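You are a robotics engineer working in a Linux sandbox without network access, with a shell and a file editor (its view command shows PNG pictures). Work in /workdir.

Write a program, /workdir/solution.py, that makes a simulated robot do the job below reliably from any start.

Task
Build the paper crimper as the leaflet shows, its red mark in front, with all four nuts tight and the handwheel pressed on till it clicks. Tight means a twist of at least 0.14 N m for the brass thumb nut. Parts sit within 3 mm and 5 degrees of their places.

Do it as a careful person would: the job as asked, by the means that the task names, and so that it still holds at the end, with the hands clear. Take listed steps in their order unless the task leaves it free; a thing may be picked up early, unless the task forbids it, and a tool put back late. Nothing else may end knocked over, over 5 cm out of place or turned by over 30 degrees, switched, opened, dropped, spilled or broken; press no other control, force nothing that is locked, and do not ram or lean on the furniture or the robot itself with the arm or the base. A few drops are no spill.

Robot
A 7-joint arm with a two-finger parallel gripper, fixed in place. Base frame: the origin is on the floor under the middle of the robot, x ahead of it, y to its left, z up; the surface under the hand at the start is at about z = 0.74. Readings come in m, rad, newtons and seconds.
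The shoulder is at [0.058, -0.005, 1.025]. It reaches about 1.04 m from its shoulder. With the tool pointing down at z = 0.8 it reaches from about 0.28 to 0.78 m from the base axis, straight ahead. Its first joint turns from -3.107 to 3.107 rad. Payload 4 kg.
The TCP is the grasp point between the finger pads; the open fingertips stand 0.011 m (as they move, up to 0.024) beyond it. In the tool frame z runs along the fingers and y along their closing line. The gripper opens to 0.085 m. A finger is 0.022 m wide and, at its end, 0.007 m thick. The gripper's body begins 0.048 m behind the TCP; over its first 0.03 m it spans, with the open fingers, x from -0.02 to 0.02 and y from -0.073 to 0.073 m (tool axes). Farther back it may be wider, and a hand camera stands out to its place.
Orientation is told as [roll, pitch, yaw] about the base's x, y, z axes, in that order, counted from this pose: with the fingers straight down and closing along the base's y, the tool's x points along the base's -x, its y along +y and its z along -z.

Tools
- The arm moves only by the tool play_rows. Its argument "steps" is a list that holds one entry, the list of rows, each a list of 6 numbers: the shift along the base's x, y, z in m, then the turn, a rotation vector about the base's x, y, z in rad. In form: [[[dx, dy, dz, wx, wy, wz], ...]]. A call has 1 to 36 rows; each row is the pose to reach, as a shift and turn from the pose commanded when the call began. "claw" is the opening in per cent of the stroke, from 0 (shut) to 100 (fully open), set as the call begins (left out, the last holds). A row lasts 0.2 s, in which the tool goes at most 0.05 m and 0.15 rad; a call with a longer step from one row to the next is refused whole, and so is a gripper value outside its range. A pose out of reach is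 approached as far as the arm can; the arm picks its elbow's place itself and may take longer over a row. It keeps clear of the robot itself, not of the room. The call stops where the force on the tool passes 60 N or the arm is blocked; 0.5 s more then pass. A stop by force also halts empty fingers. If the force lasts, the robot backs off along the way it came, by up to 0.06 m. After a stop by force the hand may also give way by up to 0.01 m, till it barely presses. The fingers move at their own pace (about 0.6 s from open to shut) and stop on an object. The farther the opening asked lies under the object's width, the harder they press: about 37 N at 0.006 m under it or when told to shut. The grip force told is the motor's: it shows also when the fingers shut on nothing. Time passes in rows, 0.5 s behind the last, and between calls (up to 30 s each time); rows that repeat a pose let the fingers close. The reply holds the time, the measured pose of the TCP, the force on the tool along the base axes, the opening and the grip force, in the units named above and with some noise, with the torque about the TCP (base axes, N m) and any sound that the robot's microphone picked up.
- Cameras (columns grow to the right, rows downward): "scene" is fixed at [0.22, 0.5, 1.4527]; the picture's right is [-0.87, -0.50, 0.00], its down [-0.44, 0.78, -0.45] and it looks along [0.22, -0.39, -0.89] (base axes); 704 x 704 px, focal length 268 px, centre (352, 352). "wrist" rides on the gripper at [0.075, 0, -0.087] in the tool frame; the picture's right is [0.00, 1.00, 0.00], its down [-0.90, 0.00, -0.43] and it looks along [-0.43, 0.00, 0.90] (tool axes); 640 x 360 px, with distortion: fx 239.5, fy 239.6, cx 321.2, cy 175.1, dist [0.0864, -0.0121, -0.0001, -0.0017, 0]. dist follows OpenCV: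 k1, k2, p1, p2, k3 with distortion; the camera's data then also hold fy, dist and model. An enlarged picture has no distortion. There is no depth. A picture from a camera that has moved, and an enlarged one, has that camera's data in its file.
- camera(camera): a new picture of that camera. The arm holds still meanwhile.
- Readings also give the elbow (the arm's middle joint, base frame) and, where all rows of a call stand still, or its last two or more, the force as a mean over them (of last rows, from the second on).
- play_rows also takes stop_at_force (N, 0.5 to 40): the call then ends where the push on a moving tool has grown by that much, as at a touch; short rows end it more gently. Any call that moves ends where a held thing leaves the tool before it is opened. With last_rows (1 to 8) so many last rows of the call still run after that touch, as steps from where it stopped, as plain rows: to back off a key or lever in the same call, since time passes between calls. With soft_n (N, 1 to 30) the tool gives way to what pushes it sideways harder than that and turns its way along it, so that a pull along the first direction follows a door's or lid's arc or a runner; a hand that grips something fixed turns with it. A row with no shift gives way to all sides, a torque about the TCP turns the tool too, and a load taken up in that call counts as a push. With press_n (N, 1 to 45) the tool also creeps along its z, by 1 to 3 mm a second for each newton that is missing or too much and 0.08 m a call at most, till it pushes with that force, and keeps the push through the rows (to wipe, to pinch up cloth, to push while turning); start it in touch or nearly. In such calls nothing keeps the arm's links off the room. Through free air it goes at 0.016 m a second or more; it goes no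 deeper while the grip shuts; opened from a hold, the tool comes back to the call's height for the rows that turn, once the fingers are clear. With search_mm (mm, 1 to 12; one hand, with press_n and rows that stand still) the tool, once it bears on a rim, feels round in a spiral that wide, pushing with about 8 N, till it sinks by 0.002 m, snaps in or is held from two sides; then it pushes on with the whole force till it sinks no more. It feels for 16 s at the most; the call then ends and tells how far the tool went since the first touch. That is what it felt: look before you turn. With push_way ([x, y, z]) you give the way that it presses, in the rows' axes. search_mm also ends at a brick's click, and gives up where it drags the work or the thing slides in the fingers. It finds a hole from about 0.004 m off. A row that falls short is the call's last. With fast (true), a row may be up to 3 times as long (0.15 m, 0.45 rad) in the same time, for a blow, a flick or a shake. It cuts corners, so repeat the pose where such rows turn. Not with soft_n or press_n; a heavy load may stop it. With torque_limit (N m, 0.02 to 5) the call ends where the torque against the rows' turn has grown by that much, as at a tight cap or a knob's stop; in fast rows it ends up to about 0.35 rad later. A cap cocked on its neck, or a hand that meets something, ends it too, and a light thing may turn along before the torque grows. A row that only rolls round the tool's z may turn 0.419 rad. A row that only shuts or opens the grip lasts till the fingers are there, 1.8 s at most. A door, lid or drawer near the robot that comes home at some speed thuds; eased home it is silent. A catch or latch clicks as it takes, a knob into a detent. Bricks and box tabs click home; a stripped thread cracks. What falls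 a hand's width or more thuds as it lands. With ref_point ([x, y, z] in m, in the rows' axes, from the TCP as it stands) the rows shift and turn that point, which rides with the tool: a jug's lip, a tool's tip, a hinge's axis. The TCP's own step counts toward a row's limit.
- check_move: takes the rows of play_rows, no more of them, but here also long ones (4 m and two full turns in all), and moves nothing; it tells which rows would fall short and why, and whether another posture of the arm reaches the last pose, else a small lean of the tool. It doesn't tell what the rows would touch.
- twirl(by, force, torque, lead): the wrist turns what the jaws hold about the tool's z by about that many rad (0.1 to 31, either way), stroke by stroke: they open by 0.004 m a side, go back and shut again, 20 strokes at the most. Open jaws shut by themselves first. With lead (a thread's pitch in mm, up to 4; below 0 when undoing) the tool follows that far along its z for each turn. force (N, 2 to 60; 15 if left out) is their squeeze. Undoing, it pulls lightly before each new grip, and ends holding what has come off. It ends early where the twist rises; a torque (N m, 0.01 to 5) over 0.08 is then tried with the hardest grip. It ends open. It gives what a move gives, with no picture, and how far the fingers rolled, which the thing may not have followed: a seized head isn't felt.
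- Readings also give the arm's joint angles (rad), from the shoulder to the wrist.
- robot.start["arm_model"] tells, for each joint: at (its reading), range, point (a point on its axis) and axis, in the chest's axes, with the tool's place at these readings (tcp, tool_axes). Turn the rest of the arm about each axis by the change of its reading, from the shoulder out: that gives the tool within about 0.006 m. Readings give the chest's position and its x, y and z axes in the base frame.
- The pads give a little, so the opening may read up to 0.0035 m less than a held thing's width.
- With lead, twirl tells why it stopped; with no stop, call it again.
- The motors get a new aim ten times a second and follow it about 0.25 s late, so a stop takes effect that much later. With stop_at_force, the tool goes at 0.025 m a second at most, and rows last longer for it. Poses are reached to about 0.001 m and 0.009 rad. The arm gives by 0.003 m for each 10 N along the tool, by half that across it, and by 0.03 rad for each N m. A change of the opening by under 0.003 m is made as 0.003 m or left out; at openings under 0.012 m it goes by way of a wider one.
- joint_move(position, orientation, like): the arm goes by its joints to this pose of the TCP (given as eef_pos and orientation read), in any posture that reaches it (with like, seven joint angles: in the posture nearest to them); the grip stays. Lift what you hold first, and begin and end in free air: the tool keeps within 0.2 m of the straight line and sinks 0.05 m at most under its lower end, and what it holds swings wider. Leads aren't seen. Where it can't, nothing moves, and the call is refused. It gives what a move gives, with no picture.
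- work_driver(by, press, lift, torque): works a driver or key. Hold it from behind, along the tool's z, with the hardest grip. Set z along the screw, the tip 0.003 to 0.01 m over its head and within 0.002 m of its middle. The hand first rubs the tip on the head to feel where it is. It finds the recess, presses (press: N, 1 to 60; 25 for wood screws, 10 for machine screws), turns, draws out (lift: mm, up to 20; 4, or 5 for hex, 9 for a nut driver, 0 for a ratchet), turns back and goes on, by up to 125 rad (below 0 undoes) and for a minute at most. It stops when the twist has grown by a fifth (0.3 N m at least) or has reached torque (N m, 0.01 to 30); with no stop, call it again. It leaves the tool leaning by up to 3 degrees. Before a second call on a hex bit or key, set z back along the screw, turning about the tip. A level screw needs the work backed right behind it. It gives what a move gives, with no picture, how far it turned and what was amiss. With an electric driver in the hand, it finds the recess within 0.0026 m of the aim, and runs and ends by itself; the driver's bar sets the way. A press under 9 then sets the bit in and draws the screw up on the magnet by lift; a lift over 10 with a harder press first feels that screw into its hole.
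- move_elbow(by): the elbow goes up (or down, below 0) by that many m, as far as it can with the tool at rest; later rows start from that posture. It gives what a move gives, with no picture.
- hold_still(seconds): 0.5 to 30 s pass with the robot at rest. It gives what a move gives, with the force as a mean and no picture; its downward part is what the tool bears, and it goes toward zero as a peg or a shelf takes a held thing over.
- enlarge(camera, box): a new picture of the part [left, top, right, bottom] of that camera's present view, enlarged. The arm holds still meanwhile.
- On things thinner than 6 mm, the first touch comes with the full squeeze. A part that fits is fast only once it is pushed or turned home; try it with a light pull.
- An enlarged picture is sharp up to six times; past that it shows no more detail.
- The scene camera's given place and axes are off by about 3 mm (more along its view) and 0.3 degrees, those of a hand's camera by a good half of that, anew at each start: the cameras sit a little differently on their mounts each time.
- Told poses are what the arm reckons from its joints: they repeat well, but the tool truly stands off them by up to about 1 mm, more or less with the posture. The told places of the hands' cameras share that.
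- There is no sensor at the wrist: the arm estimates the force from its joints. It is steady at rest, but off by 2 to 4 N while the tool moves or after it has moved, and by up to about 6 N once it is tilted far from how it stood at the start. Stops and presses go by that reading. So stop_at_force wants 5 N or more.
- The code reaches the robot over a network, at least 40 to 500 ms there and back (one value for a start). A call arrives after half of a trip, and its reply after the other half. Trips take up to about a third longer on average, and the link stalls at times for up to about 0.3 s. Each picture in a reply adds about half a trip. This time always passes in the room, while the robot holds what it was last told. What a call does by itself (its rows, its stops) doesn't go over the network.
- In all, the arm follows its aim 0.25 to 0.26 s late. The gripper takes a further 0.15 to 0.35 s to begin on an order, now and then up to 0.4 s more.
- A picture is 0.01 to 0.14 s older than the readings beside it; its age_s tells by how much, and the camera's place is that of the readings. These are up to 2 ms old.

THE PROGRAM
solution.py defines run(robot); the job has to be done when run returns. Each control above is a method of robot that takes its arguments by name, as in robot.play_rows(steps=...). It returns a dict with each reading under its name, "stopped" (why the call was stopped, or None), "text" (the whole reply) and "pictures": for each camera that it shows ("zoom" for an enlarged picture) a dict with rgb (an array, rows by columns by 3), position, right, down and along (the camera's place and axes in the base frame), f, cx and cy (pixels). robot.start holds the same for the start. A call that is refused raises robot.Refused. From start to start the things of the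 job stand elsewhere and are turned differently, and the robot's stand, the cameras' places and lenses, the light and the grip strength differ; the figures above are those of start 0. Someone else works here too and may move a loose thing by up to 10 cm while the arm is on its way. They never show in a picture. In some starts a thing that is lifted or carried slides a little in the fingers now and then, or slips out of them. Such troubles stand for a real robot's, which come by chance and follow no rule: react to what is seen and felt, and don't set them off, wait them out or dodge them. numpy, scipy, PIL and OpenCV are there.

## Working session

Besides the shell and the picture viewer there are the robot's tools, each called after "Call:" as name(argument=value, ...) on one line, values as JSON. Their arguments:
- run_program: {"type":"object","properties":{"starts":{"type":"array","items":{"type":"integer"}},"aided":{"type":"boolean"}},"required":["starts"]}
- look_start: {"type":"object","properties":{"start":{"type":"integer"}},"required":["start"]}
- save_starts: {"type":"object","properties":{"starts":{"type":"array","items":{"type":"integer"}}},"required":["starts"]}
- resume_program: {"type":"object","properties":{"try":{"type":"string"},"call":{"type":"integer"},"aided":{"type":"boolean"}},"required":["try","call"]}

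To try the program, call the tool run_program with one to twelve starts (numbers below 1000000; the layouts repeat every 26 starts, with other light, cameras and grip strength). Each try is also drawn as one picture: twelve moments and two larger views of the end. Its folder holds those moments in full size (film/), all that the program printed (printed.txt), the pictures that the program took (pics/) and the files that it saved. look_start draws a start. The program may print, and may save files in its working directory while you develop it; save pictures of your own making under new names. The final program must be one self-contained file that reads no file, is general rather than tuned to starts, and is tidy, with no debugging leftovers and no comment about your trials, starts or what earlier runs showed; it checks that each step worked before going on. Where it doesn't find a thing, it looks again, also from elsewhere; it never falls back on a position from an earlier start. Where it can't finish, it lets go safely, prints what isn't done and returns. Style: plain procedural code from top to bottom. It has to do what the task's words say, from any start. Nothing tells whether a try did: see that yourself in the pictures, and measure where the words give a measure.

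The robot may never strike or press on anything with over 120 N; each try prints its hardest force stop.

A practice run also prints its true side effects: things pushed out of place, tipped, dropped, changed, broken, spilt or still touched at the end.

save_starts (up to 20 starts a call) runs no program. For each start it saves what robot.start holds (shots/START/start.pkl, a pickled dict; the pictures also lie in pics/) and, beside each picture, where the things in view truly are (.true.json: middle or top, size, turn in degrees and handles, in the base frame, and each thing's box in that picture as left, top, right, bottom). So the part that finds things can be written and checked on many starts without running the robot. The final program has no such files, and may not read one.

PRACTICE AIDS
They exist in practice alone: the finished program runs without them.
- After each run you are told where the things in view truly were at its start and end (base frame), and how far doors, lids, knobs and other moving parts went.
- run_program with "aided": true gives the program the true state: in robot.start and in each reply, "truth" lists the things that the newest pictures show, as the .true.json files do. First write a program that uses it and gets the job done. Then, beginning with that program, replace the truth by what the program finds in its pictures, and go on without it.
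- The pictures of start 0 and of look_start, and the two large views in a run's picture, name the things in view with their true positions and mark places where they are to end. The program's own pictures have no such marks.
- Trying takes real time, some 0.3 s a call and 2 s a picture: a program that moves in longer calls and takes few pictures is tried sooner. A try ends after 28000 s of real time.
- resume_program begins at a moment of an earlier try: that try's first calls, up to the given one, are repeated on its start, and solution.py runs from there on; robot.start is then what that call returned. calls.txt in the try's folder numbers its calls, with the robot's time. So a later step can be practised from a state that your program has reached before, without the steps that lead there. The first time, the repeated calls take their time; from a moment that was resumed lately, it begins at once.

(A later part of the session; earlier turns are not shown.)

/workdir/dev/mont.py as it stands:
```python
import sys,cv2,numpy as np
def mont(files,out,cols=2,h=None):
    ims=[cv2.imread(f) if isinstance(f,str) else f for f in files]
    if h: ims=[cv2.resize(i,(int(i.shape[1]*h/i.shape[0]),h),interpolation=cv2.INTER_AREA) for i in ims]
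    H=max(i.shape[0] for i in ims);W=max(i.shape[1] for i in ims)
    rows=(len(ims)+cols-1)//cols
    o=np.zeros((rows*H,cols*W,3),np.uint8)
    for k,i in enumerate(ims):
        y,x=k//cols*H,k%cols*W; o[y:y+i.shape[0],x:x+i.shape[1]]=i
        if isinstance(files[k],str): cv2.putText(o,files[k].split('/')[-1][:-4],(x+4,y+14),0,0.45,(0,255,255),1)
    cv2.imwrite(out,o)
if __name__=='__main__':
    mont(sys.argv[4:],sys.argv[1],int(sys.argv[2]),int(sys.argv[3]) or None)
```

Call:
run_program(starts=[0,1,2,3,4,5,6,7,8,9,10,11])

```text
start 0: the program ran to its end; ended at 36 s after 21 calls; force stops 0; side effects: none; picture: runs/007_start0/film.png
truly, at the start (base frame, m): crimper base middle [0.51, 0.336, 0.798], turned 145.0 degrees; bearing block middle [0.146, 0.441, 0.764], turned -162.0 degrees; bearing block middle [0.283, 0.604, 0.764], turned -102.0 degrees; bearing block middle [0.339, 0.53, 0.764], turned -45.0 degrees; bearing block middle [0.226, 0.533, 0.764], turned 138.0 degrees; silver fluted roller middle [0.399, 0.236, 0.765], turned 45.0 degrees; gold fluted roller middle [0.358, 0.186, 0.765], turned 45.0 degrees; feed table middle [0.289, 0.438, 0.768], turned -45.0 degrees; paper guide peg middle [0.494, 0.121, 0.761], turned 48.0 degrees; bearing cap middle [0.561, 0.179, 0.752], turned -65.0 degrees; feed table middle [0.231, 0.333, 0.768], turned 63.0 degrees; paper guide peg middle [0.545, 0.052, 0.761], turned -92.0 degrees; bearing cap middle [0.8, 0.149, 0.751], turned 134.0 degrees; brass thumb nut middle [0.692, 0.176, 0.753], turned -45.0 degrees; brass thumb nut middle [0.728, 0.141, 0.753], turned -45.0 degrees; brass thumb nut middle [0.634, 0.131, 0.753], turned -5.0 degrees
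truly, at the end (base frame, m): crimper base middle [0.51, 0.336, 0.798], turned 145.0 degrees; bearing block middle [0.146, 0.441, 0.764], turned -162.0 degrees; bearing block middle [0.283, 0.604, 0.764], turned -102.0 degrees; bearing block middle [0.339, 0.53, 0.764], turned -45.0 degrees; bearing block middle [0.226, 0.533, 0.764], turned 138.0 degrees; silver fluted roller middle [0.399, 0.236, 0.765], turned 45.0 degrees; gold fluted roller middle [0.358, 0.186, 0.765], turned 45.0 degrees; feed table middle [0.289, 0.438, 0.768], turned -45.0 degrees; bearing cap middle [0.561, 0.179, 0.752], turned -65.0 degrees; feed table middle [0.231, 0.333, 0.768], turned 63.0 degrees; paper guide peg middle [0.545, 0.052, 0.761], turned -92.0 degrees; bearing cap middle [0.8, 0.149, 0.751], turned 134.0 degrees; brass thumb nut middle [0.692, 0.176, 0.753], turned -45.0 degrees; brass thumb nut middle [0.728, 0.141, 0.753], turned -45.0 degrees; brass thumb nut middle [0.634, 0.131, 0.753], turned -5.0 degrees; brass thumb nut middle [0.685, 0.098, 0.753], turned -45.0 degrees

start 1: the program ran to its end; ended at 48 s after 20 calls; force stops 0; side effects: none; picture: runs/007_start1/film.png
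truly, at the start (base frame, m): crimper base middle [0.426, 0.454, 0.798], turned -43.0 degrees; bearing block middle [0.334, 0.622, 0.764], turned 139.0 degrees; bearing block middle [0.274, 0.65, 0.764], turned -78.0 degrees; bearing block middle [0.153, 0.672, 0.764], turned -35.0 degrees; bearing block middle [0.227, 0.49, 0.764], turned 180.0 degrees; silver fluted roller middle [0.341, 0.362, 0.765], turned 47.0 degrees; gold fluted roller middle [0.303, 0.31, 0.765], turned 47.0 degrees; feed table middle [0.226, 0.58, 0.768], turned 137.0 degrees; paper guide peg middle [0.454, 0.291, 0.761], turned 92.0 degrees; bearing cap middle [0.441, 0.148, 0.751], turned 135.0 degrees; feed table middle [0.138, 0.509, 0.768], turned 60.0 degrees; paper guide peg middle [0.516, 0.114, 0.761], turned 50.0 degrees; bearing cap middle [0.591, 0.385, 0.752], turned 30.0 degrees; brass thumb nut middle [0.637, 0.313, 0.753], turned -43.0 degrees; brass thumb nut middle [0.673, 0.279, 0.753], turned -43.0 degrees; brass thumb nut middle [0.607, 0.272, 0.753], turned 61.0 degrees
truly, at the end (base frame, m): crimper base middle [0.426, 0.454, 0.798], turned -43.0 degrees; bearing block middle [0.334, 0.622, 0.764], turned 139.0 degrees; bearing block middle [0.274, 0.65, 0.764], turned -78.0 degrees; bearing block middle [0.153, 0.672, 0.764], turned -35.0 degrees; bearing block middle [0.227, 0.49, 0.764], turned 180.0 degrees; silver fluted roller middle [0.341, 0.362, 0.765], turned 47.0 degrees; gold fluted roller middle [0.303, 0.31, 0.765], turned 47.0 degrees; feed table middle [0.226, 0.58, 0.768], turned 137.0 degrees; paper guide peg middle [0.454, 0.291, 0.761], turned 92.0 degrees; bearing cap middle [0.441, 0.148, 0.751], turned 135.0 degrees; feed table middle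 [0.138, 0.509, 0.768], turned 60.0 degrees; paper guide peg middle [0.516, 0.114, 0.761], turned 50.0 degrees; bearing cap middle [0.591, 0.385, 0.752], turned 30.0 degrees; brass thumb nut middle [0.637, 0.313, 0.753], turned -43.0 degrees; brass thumb nut middle [0.673, 0.279, 0.753], turned -43.0 degrees; brass thumb nut middle [0.607, 0.272, 0.753], turned 61.0 degrees

start 2: the program ran to its end; ended at 38 s after 20 calls; force stops 0; side effects: none; picture: runs/007_start2/film.png
truly, at the start (base frame, m): crimper base middle [0.378, 0.505, 0.798], turned -44.0 degrees; bearing block middle [0.19, 0.499, 0.764], turned 136.0 degrees; bearing block middle [0.179, 0.607, 0.764], turned 1.0 degrees; bearing block middle [0.264, 0.752, 0.762], turned -50.0 degrees; bearing block middle [0.099, 0.708, 0.764], turned 67.0 degrees; silver fluted roller middle [0.292, 0.414, 0.765], turned 46.0 degrees; gold fluted roller middle [0.253, 0.363, 0.765], turned 46.0 degrees; feed table middle [0.178, 0.792, 0.768], turned -17.0 degrees; paper guide peg middle [0.388, 0.294, 0.761], turned -27.0 degrees; bearing cap middle [0.691, 0.329, 0.752], turned -73.0 degrees; feed table middle [0.119, 0.551, 0.768], turned -44.0 degrees; paper guide peg middle [0.392, 0.205, 0.761], turned -116.0 degrees; bearing cap middle [0.433, 0.355, 0.752], turned -175.0 degrees; brass thumb nut middle [0.587, 0.362, 0.753], turned -44.0 degrees; brass thumb nut middle [0.623, 0.327, 0.753], turned -44.0 degrees; brass thumb nut middle [0.546, 0.318, 0.753], turned -44.0 degrees
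truly, at the end (base frame, m): crimper base middle [0.378, 0.505, 0.798], turned -44.0 degrees; bearing block middle [0.19, 0.499, 0.764], turned 136.0 degrees; bearing block middle [0.179, 0.607, 0.764], turned 1.0 degrees; bearing block middle [0.264, 0.752, 0.762], turned -50.0 degrees; bearing block middle [0.099, 0.708, 0.764], turned 67.0 degrees; silver fluted roller middle [0.292, 0.414, 0.765], turned 46.0 degrees; gold fluted roller middle [0.253, 0.363, 0.765], turned 46.0 degrees; feed table middle [0.178, 0.792, 0.768], turned -17.0 degrees; paper guide peg middle [0.388, 0.294, 0.761], turned -27.0 degrees; bearing cap middle [0.691, 0.329, 0.752], turned -73.0 degrees; feed table middle [0.119, 0.551, 0.768], turned -44.0 degrees; paper guide peg middle [0.392, 0.205, 0.761], turned -116.0 degrees; bearing cap middle [0.433, 0.355, 0.752], turned -175.0 degrees; brass thumb nut middle [0.587, 0.362, 0.753], turned -44.0 degrees; brass thumb nut middle [0.623, 0.327, 0.753], turned -44.0 degrees; brass thumb nut middle [0.546, 0.318, 0.753], turned -44.0 degrees

start 3: the program ran to its end; ended at 41 s after 20 calls; force stops 0; side effects: none; picture: runs/007_start3/film.png
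truly, at the start (base frame, m): crimper base middle [0.346, 0.466, 0.798], turned -45.0 degrees; bearing block middle [0.239, 0.595, 0.764], turned -160.0 degrees; bearing block middle [0.098, 0.643, 0.764], turned 50.0 degrees; bearing block middle [0.197, 0.671, 0.764], turned -45.0 degrees; bearing block middle [0.15, 0.578, 0.764], turned -69.0 degrees; silver fluted roller middle [0.257, 0.377, 0.765], turned 45.0 degrees; gold fluted roller middle [0.217, 0.327, 0.765], turned 45.0 degrees; feed table middle [0.183, 0.511, 0.768], turned 45.0 degrees; paper guide peg middle [0.385, 0.197, 0.761], turned 48.0 degrees; bearing cap middle [0.55, 0.4, 0.749], turned -145.0 degrees; feed table middle [0.009, 0.542, 0.768], turned 53.0 degrees; paper guide peg middle [0.383, 0.33, 0.761], turned -149.0 degrees; bearing cap middle [0.346, 0.162, 0.751], turned 76.0 degrees; brass thumb nut middle [0.551, 0.317, 0.753], turned -45.0 degrees; brass thumb nut middle [0.586, 0.282, 0.753], turned -45.0 degrees; brass thumb nut middle [0.508, 0.275, 0.753], turned -45.0 degrees
truly, at the end (base frame, m): crimper base middle [0.346, 0.466, 0.798], turned -45.0 degrees; bearing block middle [0.239, 0.595, 0.764], turned -160.0 degrees; bearing block middle [0.098, 0.643, 0.764], turned 50.0 degrees; bearing block middle [0.197, 0.671, 0.764], turned -45.0 degrees; bearing block middle [0.15, 0.578, 0.764], turned -69.0 degrees; silver fluted roller middle [0.257, 0.377, 0.765], turned 45.0 degrees; gold fluted roller middle [0.217, 0.327, 0.765], turned 45.0 degrees; feed table middle [0.183, 0.511, 0.768], turned 45.0 degrees; paper guide peg middle [0.385, 0.197, 0.761], turned 48.0 degrees; bearing cap middle [0.55, 0.4, 0.749], turned -145.0 degrees; feed table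 middle [0.009, 0.542, 0.768], turned 53.0 degrees; paper guide peg middle [0.383, 0.33, 0.761], turned -149.0 degrees; bearing cap middle [0.346, 0.162, 0.751], turned 76.0 degrees; brass thumb nut middle [0.551, 0.317, 0.753], turned -45.0 degrees; brass thumb nut middle [0.586, 0.282, 0.753], turned -45.0 degrees; brass thumb nut middle [0.508, 0.275, 0.753], turned -45.0 degrees

start 4: the program ran to its end; ended at 36 s after 20 calls; force stops 0; side effects: none; picture: runs/007_start4/film.png
truly, at the start (base frame, m): crimper base middle [0.452, 0.431, 0.798], turned -45.0 degrees; bearing block middle [0.261, 0.59, 0.764], turned -77.0 degrees; bearing block middle [0.194, 0.4, 0.764], turned 94.0 degrees; bearing block middle [0.206, 0.71, 0.748], turned 12.0 degrees; bearing block middle [0.165, 0.545, 0.764], turned 62.0 degrees; silver fluted roller middle [0.363, 0.342, 0.765], turned 45.0 degrees; gold fluted roller middle [0.323, 0.292, 0.765], turned 45.0 degrees; feed table middle [0.329, 0.661, 0.768], turned 112.0 degrees; paper guide peg middle [0.733, 0.369, 0.747], turned -41.0 degrees; bearing cap middle [0.526, 0.307, 0.752], turned 100.0 degrees; feed table middle [0.129, 0.497, 0.768], turned 136.0 degrees; paper guide peg middle [0.725, 0.262, 0.761], turned -137.0 degrees; bearing cap middle [0.479, 0.123, 0.752], turned -171.0 degrees; brass thumb nut middle [0.657, 0.282, 0.753], turned -45.0 degrees; brass thumb nut middle [0.692, 0.247, 0.753], turned -45.0 degrees; brass thumb nut middle [0.614, 0.24, 0.753], turned -45.0 degrees
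truly, at the end (base frame, m): crimper base middle [0.452, 0.431, 0.798], turned -45.0 degrees; bearing block middle [0.261, 0.59, 0.764], turned -77.0 degrees; bearing block middle [0.194, 0.4, 0.764], turned 94.0 degrees; bearing block middle [0.206, 0.71, 0.748], turned 12.0 degrees; bearing block middle [0.165, 0.545, 0.764], turned 62.0 degrees; silver fluted roller middle [0.363, 0.342, 0.765], turned 45.0 degrees; gold fluted roller middle [0.323, 0.292, 0.765], turned 45.0 degrees; feed table middle [0.329, 0.661, 0.768], turned 112.0 degrees; paper guide peg middle [0.733, 0.369, 0.747], turned -41.0 degrees; bearing cap middle [0.526, 0.307, 0.752], turned 100.0 degrees; feed table middle [0.129, 0.497, 0.768], turned 136.0 degrees; paper guide peg middle [0.725, 0.262, 0.761], turned -137.0 degrees; bearing cap middle [0.479, 0.123, 0.752], turned -171.0 degrees; brass thumb nut middle [0.657, 0.282, 0.753], turned -45.0 degrees; brass thumb nut middle [0.692, 0.247, 0.753], turned -45.0 degrees; brass thumb nut middle [0.614, 0.24, 0.753], turned -45.0 degrees

start 5: the program ran to its end; ended at 38 s after 20 calls; force stops 0; side effects: none; picture: runs/007_start5/film.png
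truly, at the start (base frame, m): crimper base middle [0.559, 0.429, 0.798], turned 141.0 degrees; bearing block middle [0.428, 0.669, 0.761], turned -112.0 degrees; bearing block middle [0.25, 0.432, 0.764], turned -128.0 degrees; bearing block middle [0.206, 0.585, 0.764], turned -43.0 degrees; bearing block middle [0.347, 0.622, 0.764], turned 23.0 degrees; silver fluted roller middle [0.434, 0.342, 0.765], turned 45.0 degrees; gold fluted roller middle [0.394, 0.292, 0.765], turned 45.0 degrees; feed table middle [0.278, 0.699, 0.767], turned 78.0 degrees; paper guide peg middle [0.423, 0.506, 0.761], turned -52.0 degrees; bearing cap middle [0.536, 0.257, 0.752], turned -28.0 degrees; feed table middle [0.264, 0.484, 0.768], turned -45.0 degrees; paper guide peg middle [0.542, 0.148, 0.761], turned 163.0 degrees; bearing cap middle [0.792, 0.281, 0.752], turned -141.0 degrees; brass thumb nut middle [0.728, 0.282, 0.753], turned -45.0 degrees; brass thumb nut middle [0.763, 0.247, 0.753], turned -45.0 degrees; brass thumb nut middle [0.685, 0.24, 0.753], turned -45.0 degrees
truly, at the end (base frame, m): crimper base middle [0.559, 0.429, 0.798], turned 141.0 degrees; bearing block middle [0.428, 0.669, 0.761], turned -112.0 degrees; bearing block middle [0.25, 0.432, 0.764], turned -128.0 degrees; bearing block middle [0.206, 0.585, 0.764], turned -43.0 degrees; bearing block middle [0.347, 0.622, 0.764], turned 23.0 degrees; silver fluted roller middle [0.434, 0.342, 0.765], turned 45.0 degrees; gold fluted roller middle [0.394, 0.292, 0.765], turned 45.0 degrees; feed table middle [0.278, 0.699, 0.767], turned 78.0 degrees; paper guide peg middle [0.423, 0.506, 0.761], turned -52.0 degrees; bearing cap middle [0.536, 0.257, 0.752], turned -28.0 degrees; feed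 table middle [0.264, 0.484, 0.768], turned -45.0 degrees; paper guide peg middle [0.542, 0.148, 0.761], turned 163.0 degrees; bearing cap middle [0.792, 0.281, 0.752], turned -141.0 degrees; brass thumb nut middle [0.728, 0.282, 0.753], turned -45.0 degrees; brass thumb nut middle [0.763, 0.247, 0.753], turned -45.0 degrees; brass thumb nut middle [0.685, 0.24, 0.753], turned -45.0 degrees

start 6: the program ran to its end; ended at 41 s after 20 calls; force stops 0; side effects: none; picture: runs/007_start6/film.png
truly, at the start (base frame, m): crimper base middle [0.452, 0.36, 0.798], turned -45.0 degrees; bearing block middle [0.374, 0.494, 0.764], turned -45.0 degrees; bearing block middle [0.209, 0.313, 0.764], turned -174.0 degrees; bearing block middle [0.124, 0.48, 0.764], turned 166.0 degrees; bearing block middle [0.278, 0.655, 0.764], turned 165.0 degrees; silver fluted roller middle [0.363, 0.271, 0.765], turned 45.0 degrees; gold fluted roller middle [0.323, 0.221, 0.765], turned 45.0 degrees; feed table middle [0.254, 0.473, 0.768], turned -45.0 degrees; paper guide peg middle [0.488, 0.082, 0.761], turned 114.0 degrees; bearing cap middle [0.558, 0.252, 0.752], turned -20.0 degrees; feed table middle [0.203, 0.555, 0.768], turned -132.0 degrees; paper guide peg middle [0.546, 0.034, 0.761], turned 79.0 degrees; bearing cap middle [0.777, 0.176, 0.749], turned 112.0 degrees; brass thumb nut middle [0.657, 0.211, 0.753], turned -45.0 degrees; brass thumb nut middle [0.692, 0.176, 0.753], turned -45.0 degrees; brass thumb nut middle [0.614, 0.169, 0.753], turned -45.0 degrees
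truly, at the end (base frame, m): crimper base middle [0.452, 0.36, 0.798], turned -45.0 degrees; bearing block middle [0.374, 0.494, 0.764], turned -45.0 degrees; bearing block middle [0.209, 0.313, 0.764], turned -174.0 degrees; bearing block middle [0.124, 0.48, 0.764], turned 166.0 degrees; bearing block middle [0.278, 0.655, 0.764], turned 165.0 degrees; silver fluted roller middle [0.363, 0.271, 0.765], turned 45.0 degrees; gold fluted roller middle [0.323, 0.221, 0.765], turned 45.0 degrees; feed table middle [0.254, 0.473, 0.768], turned -45.0 degrees; paper guide peg middle [0.488, 0.082, 0.761], turned 114.0 degrees; bearing cap middle [0.558, 0.252, 0.752], turned -20.0 degrees; feed table middle [0.203, 0.555, 0.768], turned -132.0 degrees; paper guide peg middle [0.546, 0.034, 0.761], turned 79.0 degrees; bearing cap middle [0.777, 0.176, 0.749], turned 112.0 degrees; brass thumb nut middle [0.657, 0.211, 0.753], turned -45.0 degrees; brass thumb nut middle [0.692, 0.176, 0.753], turned -45.0 degrees; brass thumb nut middle [0.614, 0.169, 0.753], turned -45.0 degrees

start 7: the program ran to its end; ended at 41 s after 20 calls; force stops 0; side effects: none; picture: runs/007_start7/film.png
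truly, at the start (base frame, m): crimper base middle [0.452, 0.431, 0.798], turned -45.0 degrees; bearing block middle [0.417, 0.602, 0.763], turned 81.0 degrees; bearing block middle [0.331, 0.56, 0.764], turned -101.0 degrees; bearing block middle [0.291, 0.704, 0.764], turned 110.0 degrees; bearing block middle [0.185, 0.622, 0.764], turned -1.0 degrees; silver fluted roller middle [0.363, 0.342, 0.765], turned 45.0 degrees; gold fluted roller middle [0.323, 0.292, 0.765], turned 45.0 degrees; feed table middle [0.254, 0.544, 0.768], turned -45.0 degrees; paper guide peg middle [0.532, 0.299, 0.761], turned -39.0 degrees; bearing cap middle [0.769, 0.241, 0.748], turned -48.0 degrees; feed table middle [0.158, 0.528, 0.768], turned -51.0 degrees; paper guide peg middle [0.627, 0.301, 0.761], turned 127.0 degrees; bearing cap middle [0.477, 0.097, 0.75], turned 81.0 degrees; brass thumb nut middle [0.657, 0.282, 0.753], turned -45.0 degrees; brass thumb nut middle [0.692, 0.247, 0.753], turned -45.0 degrees; brass thumb nut middle [0.626, 0.252, 0.753], turned 42.0 degrees
truly, at the end (base frame, m): crimper base middle [0.452, 0.431, 0.798], turned -45.0 degrees; bearing block middle [0.417, 0.602, 0.763], turned 81.0 degrees; bearing block middle [0.331, 0.56, 0.764], turned -101.0 degrees; bearing block middle [0.291, 0.704, 0.764], turned 110.0 degrees; bearing block middle [0.185, 0.622, 0.764], turned -1.0 degrees; silver fluted roller middle [0.363, 0.342, 0.765], turned 45.0 degrees; gold fluted roller middle [0.323, 0.292, 0.765], turned 45.0 degrees; feed table middle [0.254, 0.544, 0.768], turned -45.0 degrees; paper guide peg middle [0.532, 0.299, 0.761], turned -39.0 degrees; bearing cap middle [0.769, 0.241, 0.748], turned -48.0 degrees; feed table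 middle [0.158, 0.528, 0.768], turned -51.0 degrees; paper guide peg middle [0.627, 0.301, 0.761], turned 127.0 degrees; bearing cap middle [0.477, 0.097, 0.75], turned 81.0 degrees; brass thumb nut middle [0.657, 0.282, 0.753], turned -45.0 degrees; brass thumb nut middle [0.692, 0.247, 0.753], turned -45.0 degrees; brass thumb nut middle [0.626, 0.252, 0.753], turned 42.0 degrees

start 8: the program ran to its end; ended at 37 s after 20 calls; force stops 0; side effects: none; picture: runs/007_start8/film.png
truly, at the start (base frame, m): crimper base middle [0.418, 0.454, 0.798], turned -43.0 degrees; bearing block middle [0.214, 0.76, 0.763], turned -148.0 degrees; bearing block middle [0.302, 0.665, 0.764], turned 48.0 degrees; bearing block middle [0.181, 0.422, 0.764], turned 162.0 degrees; bearing block middle [0.164, 0.692, 0.764], turned 164.0 degrees; silver fluted roller middle [0.332, 0.363, 0.765], turned 47.0 degrees; gold fluted roller middle [0.294, 0.311, 0.765], turned 47.0 degrees; feed table middle [0.311, 0.557, 0.768], turned -133.0 degrees; paper guide peg middle [0.424, 0.217, 0.761], turned -174.0 degrees; bearing cap middle [0.728, 0.282, 0.752], turned -123.0 degrees; feed table middle [0.125, 0.52, 0.768], turned -44.0 degrees; paper guide peg middle [0.585, 0.344, 0.761], turned 77.0 degrees; bearing cap middle [0.47, 0.306, 0.752], turned -13.0 degrees; brass thumb nut middle [0.628, 0.313, 0.753], turned -43.0 degrees; brass thumb nut middle [0.664, 0.278, 0.753], turned -43.0 degrees; brass thumb nut middle [0.587, 0.269, 0.753], turned -43.0 degrees
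truly, at the end (base frame, m): crimper base middle [0.418, 0.454, 0.798], turned -43.0 degrees; bearing block middle [0.214, 0.76, 0.763], turned -148.0 degrees; bearing block middle [0.302, 0.665, 0.764], turned 48.0 degrees; bearing block middle [0.181, 0.422, 0.764], turned 162.0 degrees; bearing block middle [0.164, 0.692, 0.764], turned 164.0 degrees; silver fluted roller middle [0.332, 0.363, 0.765], turned 47.0 degrees; gold fluted roller middle [0.294, 0.311, 0.765], turned 47.0 degrees; feed table middle [0.311, 0.557, 0.768], turned -133.0 degrees; bearing cap middle [0.728, 0.282, 0.752], turned -123.0 degrees; feed table middle [0.125, 0.52, 0.768], turned -44.0 degrees; paper guide peg middle [0.585, 0.344, 0.761], turned 77.0 degrees; bearing cap middle [0.47, 0.306, 0.752], turned -13.0 degrees; brass thumb nut middle [0.628, 0.313, 0.753], turned -43.0 degrees; brass thumb nut middle [0.664, 0.278, 0.753], turned -43.0 degrees; brass thumb nut middle [0.587, 0.269, 0.753], turned -43.0 degrees; brass thumb nut middle [0.623, 0.235, 0.753], turned -43.0 degrees

start 9: the program ran to its end; ended at 46 s after 20 calls; force stops 0; side effects: none; picture: runs/007_start9/film.png
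truly, at the start (base frame, m): crimper base middle [0.487, 0.395, 0.798], turned -45.0 degrees; bearing block middle [0.324, 0.485, 0.764], turned 156.0 degrees; bearing block middle [0.374, 0.565, 0.764], turned -45.0 degrees; bearing block middle [0.26, 0.514, 0.764], turned 103.0 degrees; bearing block middle [0.278, 0.697, 0.762], turned 29.0 degrees; silver fluted roller middle [0.399, 0.307, 0.765], turned 45.0 degrees; gold fluted roller middle [0.358, 0.257, 0.765], turned 45.0 degrees; feed table middle [0.177, 0.576, 0.768], turned 80.0 degrees; paper guide peg middle [0.528, 0.09, 0.761], turned -19.0 degrees; bearing cap middle [0.58, 0.267, 0.752], turned -126.0 degrees; feed table middle [0.17, 0.419, 0.768], turned 153.0 degrees; paper guide peg middle [0.476, 0.125, 0.761], turned 101.0 degrees; bearing cap middle [0.718, 0.279, 0.752], turned 60.0 degrees; brass thumb nut middle [0.692, 0.247, 0.753], turned -45.0 degrees; brass thumb nut middle [0.728, 0.211, 0.753], turned -45.0 degrees; brass thumb nut middle [0.65, 0.204, 0.753], turned -45.0 degrees
truly, at the end (base frame, m): crimper base middle [0.487, 0.395, 0.798], turned -45.0 degrees; bearing block middle [0.324, 0.485, 0.764], turned 156.0 degrees; bearing block middle [0.374, 0.565, 0.764], turned -45.0 degrees; bearing block middle [0.26, 0.514, 0.764], turned 103.0 degrees; bearing block middle [0.278, 0.697, 0.762], turned 29.0 degrees; silver fluted roller middle [0.399, 0.307, 0.765], turned 45.0 degrees; gold fluted roller middle [0.358, 0.257, 0.765], turned 45.0 degrees; feed table middle [0.177, 0.576, 0.768], turned 80.0 degrees; paper guide peg middle [0.528, 0.09, 0.761], turned -19.0 degrees; bearing cap middle [0.58, 0.267, 0.752], turned -126.0 degrees; feed table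 middle [0.17, 0.419, 0.768], turned 153.0 degrees; paper guide peg middle [0.476, 0.125, 0.761], turned 101.0 degrees; bearing cap middle [0.718, 0.279, 0.752], turned 60.0 degrees; brass thumb nut middle [0.692, 0.247, 0.753], turned -45.0 degrees; brass thumb nut middle [0.728, 0.211, 0.753], turned -45.0 degrees; brass thumb nut middle [0.65, 0.204, 0.753], turned -45.0 degrees

start 10: the program crashed; ended at 17 s after 7 calls; force stops 0; side effects: none; picture: runs/007_start10/film.png
truly, at the start (base frame, m): crimper base middle [0.487, 0.537, 0.798], turned -45.0 degrees; bearing block middle [0.4, 0.647, 0.764], turned -24.0 degrees; bearing block middle [0.26, 0.707, 0.764], turned 67.0 degrees; bearing block middle [0.204, 0.513, 0.763], turned -30.0 degrees; bearing block middle [0.173, 0.685, 0.764], turned 121.0 degrees; silver fluted roller middle [0.399, 0.448, 0.765], turned 45.0 degrees; gold fluted roller middle [0.358, 0.398, 0.765], turned 45.0 degrees; feed table middle [0.319, 0.8, 0.768], turned 128.0 degrees; paper guide peg middle [0.579, 0.422, 0.761], turned 63.0 degrees; bearing cap middle [0.452, 0.265, 0.749], turned -127.0 degrees; feed table middle [0.141, 0.605, 0.768], turned 134.0 degrees; paper guide peg middle [0.557, 0.269, 0.761], turned -59.0 degrees; bearing cap middle [0.531, 0.388, 0.752], turned 160.0 degrees; brass thumb nut middle [0.692, 0.388, 0.753], turned -45.0 degrees; brass thumb nut middle [0.728, 0.353, 0.753], turned -45.0 degrees; brass thumb nut middle [0.65, 0.346, 0.753], turned -45.0 degrees
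truly, at the end (base frame, m): crimper base middle [0.487, 0.537, 0.798], turned -45.0 degrees; bearing block middle [0.4, 0.647, 0.764], turned -24.0 degrees; bearing block middle [0.26, 0.707, 0.764], turned 67.0 degrees; bearing block middle [0.204, 0.513, 0.763], turned -30.0 degrees; bearing block middle [0.173, 0.685, 0.764], turned 121.0 degrees; silver fluted roller middle [0.399, 0.448, 0.765], turned 45.0 degrees; gold fluted roller middle [0.358, 0.398, 0.765], turned 45.0 degrees; feed table middle [0.319, 0.8, 0.768], turned 128.0 degrees; paper guide peg middle [0.579, 0.422, 0.761], turned 63.0 degrees; bearing cap middle [0.452, 0.265, 0.749], turned -127.0 degrees; feed table middle [0.141, 0.605, 0.768], turned 134.0 degrees; paper guide peg middle [0.557, 0.269, 0.761], turned -59.0 degrees; bearing cap middle [0.531, 0.388, 0.752], turned 160.0 degrees; brass thumb nut middle [0.692, 0.388, 0.753], turned -45.0 degrees; brass thumb nut middle [0.728, 0.353, 0.753], turned -45.0 degrees; brass thumb nut middle [0.65, 0.346, 0.753], turned -45.0 degrees
Traceback (most recent call last):
  File "solution.py", line 748, in run
    travel(cell,tool_at(apply(cell['base'],(0,0,125))+45*unit(cell['base'][:3,3]*(1,1,0)),out),opening=40)
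    ~~~~~~^^^^^^^^^^^^^^^^^^^^^^^^^^^^^^^^^^^^^^^^^^^^^^^^^^^^^^^^^^^^^^^^^^^^^^^^^^^^^^^^^^^^^^^^^^^^^^^^
  File "solution.py", line 635, in travel
    check_arrival(cell, goal, play(cell, poses[1:], opening))
    ~~~~~~~~~~~~~^^^^^^^^^^^^^^^^^^^^^^^^^^^^^^^^^^^^^^^^^^^^
  File "solution.py", line 606, in check_arrival
    raise Trouble(f"the hand did not get there ({stopped or 'out of reach'})")
<run_path>.Trouble: the hand did not get there (out of reach)

start 11: the program ran to its end; ended at 35 s after 21 calls; force stops 0; side effects: none; picture: runs/007_start11/film.png
truly, at the start (base frame, m): crimper base middle [0.487, 0.466, 0.798], turned -45.0 degrees; bearing block middle [0.303, 0.786, 0.756], turned 73.0 degrees; bearing block middle [0.345, 0.628, 0.764], turned 135.0 degrees; bearing block middle [0.346, 0.525, 0.764], turned 114.0 degrees; bearing block middle [0.295, 0.68, 0.764], turned -180.0 degrees; silver fluted roller middle [0.399, 0.377, 0.765], turned 45.0 degrees; gold fluted roller middle [0.358, 0.327, 0.765], turned 45.0 degrees; feed table middle [0.239, 0.621, 0.768], turned 138.0 degrees; paper guide peg middle [0.692, 0.4, 0.753], turned -17.0 degrees; bearing cap middle [0.78, 0.285, 0.752], turned -43.0 degrees; feed table middle [0.159, 0.538, 0.768], turned 72.0 degrees; paper guide peg middle [0.566, 0.122, 0.761], turned -94.0 degrees; bearing cap middle [0.515, 0.295, 0.752], turned 131.0 degrees; brass thumb nut middle [0.692, 0.343, 0.753], turned -6.0 degrees; brass thumb nut middle [0.728, 0.282, 0.753], turned -45.0 degrees; brass thumb nut middle [0.65, 0.275, 0.753], turned -45.0 degrees
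truly, at the end (base frame, m): crimper base middle [0.487, 0.466, 0.798], turned -45.0 degrees; bearing block middle [0.303, 0.786, 0.756], turned 73.0 degrees; bearing block middle [0.345, 0.628, 0.764], turned 135.0 degrees; bearing block middle [0.346, 0.525, 0.764], turned 114.0 degrees; bearing block middle [0.295, 0.68, 0.764], turned -180.0 degrees; silver fluted roller middle [0.399, 0.377, 0.765], turned 45.0 degrees; gold fluted roller middle [0.358, 0.327, 0.765], turned 45.0 degrees; feed table middle [0.239, 0.621, 0.768], turned 138.0 degrees; paper guide peg middle [0.692, 0.4, 0.753], turned -17.0 degrees; bearing cap middle [0.78, 0.285, 0.752], turned -43.0 degrees; feed table middle [0.159, 0.538, 0.768], turned 72.0 degrees; paper guide peg middle [0.566, 0.122, 0.761], turned -94.0 degrees; bearing cap middle [0.515, 0.295, 0.752], turned 131.0 degrees; brass thumb nut middle [0.692, 0.343, 0.753], turned -6.0 degrees; brass thumb nut middle [0.728, 0.282, 0.753], turned -45.0 degrees; brass thumb nut middle [0.65, 0.275, 0.753], turned -45.0 degrees
```

```bash
cd /workdir; ls -l --time-style=full-iso runs/*/log.txt
```

```text
-rw-r--r-- 1 agent agent  7772 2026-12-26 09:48:14.187990420 +0000 runs/004_start0/log.txt
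-rw-r--r-- 1 agent agent 21792 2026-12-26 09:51:29.100875340 +0000 runs/005_start0/log.txt
-rw-r--r-- 1 agent agent 10999 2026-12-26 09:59:51.798539182 +0000 runs/006_start0/log.txt
-rw-r--r-- 1 agent agent  4148 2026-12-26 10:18:06.898490002 +0000 runs/007_start0/log.txt
-rw-r--r-- 1 agent agent  4015 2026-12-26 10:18:57.314487738 +0000 runs/007_start1/log.txt
-rw-r--r-- 1 agent agent  1575 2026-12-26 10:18:55.972246475 +0000 runs/007_start10/log.txt
-rw-r--r-- 1 agent agent  4137 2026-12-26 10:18:05.850490049 +0000 runs/007_start11/log.txt
-rw-r--r-- 1 agent agent  4006 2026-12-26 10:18:14.498489661 +0000 runs/007_start2/log.txt
-rw-r--r-- 1 agent agent  4040 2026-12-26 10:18:54.642487858 +0000 runs/007_start3/log.txt
-rw-r--r-- 1 agent agent  4020 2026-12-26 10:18:52.222487967 +0000 runs/007_start4/log.txt
-rw-r--r-- 1 agent agent  4001 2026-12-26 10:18:10.634489834 +0000 runs/007_start5/log.txt
-rw-r--r-- 1 agent agent  4001 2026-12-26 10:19:29.702486283 +0000 runs/007_start6/log.txt
-rw-r--r-- 1 agent agent  3999 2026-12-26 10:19:30.790486234 +0000 runs/007_start7/log.txt
-rw-r--r-- 1 agent agent  4009 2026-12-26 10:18:52.182487968 +0000 runs/007_start8/log.txt
-rw-r--r-- 1 agent agent  4040 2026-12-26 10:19:35.886486006 +0000 runs/007_start9/log.txt
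```

```bash
cd /workdir && cut -c1-250 runs/007_start9/log.txt; grep "280, 50" runs/007_start0/log.txt; python3 dev/mont.py /tmp/a.png 3 290 runs/007_start4/pics/*zoom.png
```

```text
[     7] #1 play_rows {'steps': '23 rows to [ -51.9  545.8 -141.4  -12.2    4.3  139.1]'} -> t=6.5 p=[439.  441.  915.5] o=[ -0.1   9.9 139.5] F=[-1.4, -0.4, -1.0] M=[0.08, -0.42, 0.1] w=85.1 g=0.0 q=[0.885, 0.763, -0.131, 1.171, 0.278, 1.243, -1.782
[    11] #2 enlarge {'camera': 'wrist', 'box': [138, 0, 502, 205]} [('zoom', (358, 640, 3), 433.2)]
[    16] #3 play_rows {'steps': '25 rows to [ 77.1 -94.4  -0.3  -0.2  -0.4 160. ]'} -> t=13.0 p=[516.  346.5 915.2] o=[  0.2  10.2 -60.4] F=[-1.2, -1.4, -1.1] M=[0.25, -0.15, 0.01] w=85.1 g=0.1 q=[0.117, 0.92, -0.969, 1.225, 0.576, 1.262, 1.093]  ['m
[    19] #4 enlarge {'camera': 'wrist', 'box': [138, 0, 502, 205]} [('zoom', (358, 640, 3), 433.2)]
[    24] #5 play_rows {'steps': '15 rows to [-77.6  15.7   0.2  -0.2   0.3 -80.1]'} -> t=17.6 p=[438.3 363.  915.2] o=[   0.    10.1 -140.3] F=[-1.7, -1.0, -1.2] M=[0.42, -0.43, 0.11] w=85.1 g=0.0 q=[0.424, 0.581, -0.541, 1.618, 0.419, 0.874, -0.421]
[    25] #6 enlarge {'camera': 'wrist', 'box': [138, 0, 502, 205]} [('zoom', (358, 640, 3), 433.2)]
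[    28] #7 play_rows {'steps': '7 rows to [ 82.3  66.5 -24.9  -6.5   7.8  -0.2]', 'claw': 47.05882352941177} -> t=21.6 p=[521.1 429.  890.1] o=[   0.1   -0.3 -140.7] F=[-0.8, -1.4, 0.3] M=[0.34, -0.13, -0.04] w=40.0 g=0.0 q=[0.553, 0.953, -0.508, 0.
[    30] #8 enlarge {'camera': 'wrist', 'box': [227, 186, 413, 291]} [('zoom', (358, 640, 3), 833.6)]
[    34] #9 play_rows {'steps': '12 rows to [-257.9  160.4   91.1    6.9   -7.5    5.8]', 'claw': 100.0} -> t=26.5 p=[262.9 589.8 982. ] o=[  -0.1   10.  -134.7] F=[-1.6, 0.0, -0.4] M=[0.25, -0.47, 0.19] w=84.9 g=0.0 q=[1.04, 0.745, -0.517, 1.068, 0.
[    37] #10 enlarge {'camera': 'wrist', 'box': [138, 0, 502, 205]} [('zoom', (358, 640, 3), 433.2)]
[    39] #11 play_rows {'steps': '10 rows to [-141.2 -142.1   -0.8   -0.1   -0.1   -0.2]', 'claw': 100.0} -> t=30.0 p=[121.8 446.7 980.6] o=[   0.1    9.8 -135.2] F=[-1.7, -0.4, -1.0] M=[0.33, -0.5, 0.28] w=84.9 g=0.0 q=[1.073, 0.377, -0.6, 1.703, 0.
[    41] #12 enlarge {'camera': 'wrist', 'box': [138, 0, 502, 205]} [('zoom', (358, 640, 3), 433.2)]
[    44] #13 play_rows {'steps': '12 rows to [ 205.6 -203.8    1.1    0.1   -0.     0.4]', 'claw': 100.0} -> t=34.0 p=[327.1 243.3 981.9] o=[   0.     9.9 -134.7] F=[-0.9, -0.6, -0.8] M=[0.11, -0.09, -0.02] w=84.9 g=0.1 q=[0.304, 0.108, -0.461, 1.997
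[    47] #14 enlarge {'camera': 'wrist', 'box': [138, 0, 502, 205]} [('zoom', (358, 640, 3), 433.2)]
[    49] #15 play_rows {'steps': '12 rows to [ 205.8 -204.6   -0.1    0.     0.    -0.2]', 'claw': 100.0} -> t=38.0 p=[533.4  39.  981.3] o=[  -0.1    9.9 -135.1] F=[-0.6, -0.5, -1.1] M=[0.23, -0.09, 0.11] w=84.9 g=0.1 q=[-0.175, 0.38, -0.243, 1.63, 
[    51] #16 enlarge {'camera': 'wrist', 'box': [138, 0, 502, 205]} [('zoom', (358, 640, 3), 433.2)]
[    53] #17 play_rows {'steps': '9 rows to [141.  141.3   0.6  -0.1  -0.1   0.2]', 'claw': 100.0} -> t=41.3 p=[674.1 180.3 981.6] o=[   0.1    9.9 -134.6] F=[-1.5, -1.6, -0.4] M=[0.16, -0.35, 0.14] w=84.9 g=0.1 q=[0.152, 0.75, -0.204, 0.986, 0.061, 
[    55] #18 enlarge {'camera': 'wrist', 'box': [138, 0, 502, 205]} [('zoom', (358, 640, 3), 433.2)]
[    58] #19 play_rows {'steps': '12 rows to [-205.3  204.2   -0.1    0.1    0.1   -0.3]', 'claw': 100.0} -> t=45.2 p=[468.7 384.5 982.2] o=[   0.1    9.9 -135.2] F=[-1.0, -0.2, -0.3] M=[0.21, -0.33, 0.13] w=84.9 g=0.0 q=[0.628, 0.536, -0.202, 1.372,
[    59] #20 enlarge {'camera': 'wrist', 'box': [138, 0, 502, 205]} [('zoom', (358, 640, 3), 433.2)]
[    27] #9 enlarge {'camera': 'wrist', 'box': [280, 50, 360, 300]} [('zoom', (358, 640, 3), 351.0)]
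```

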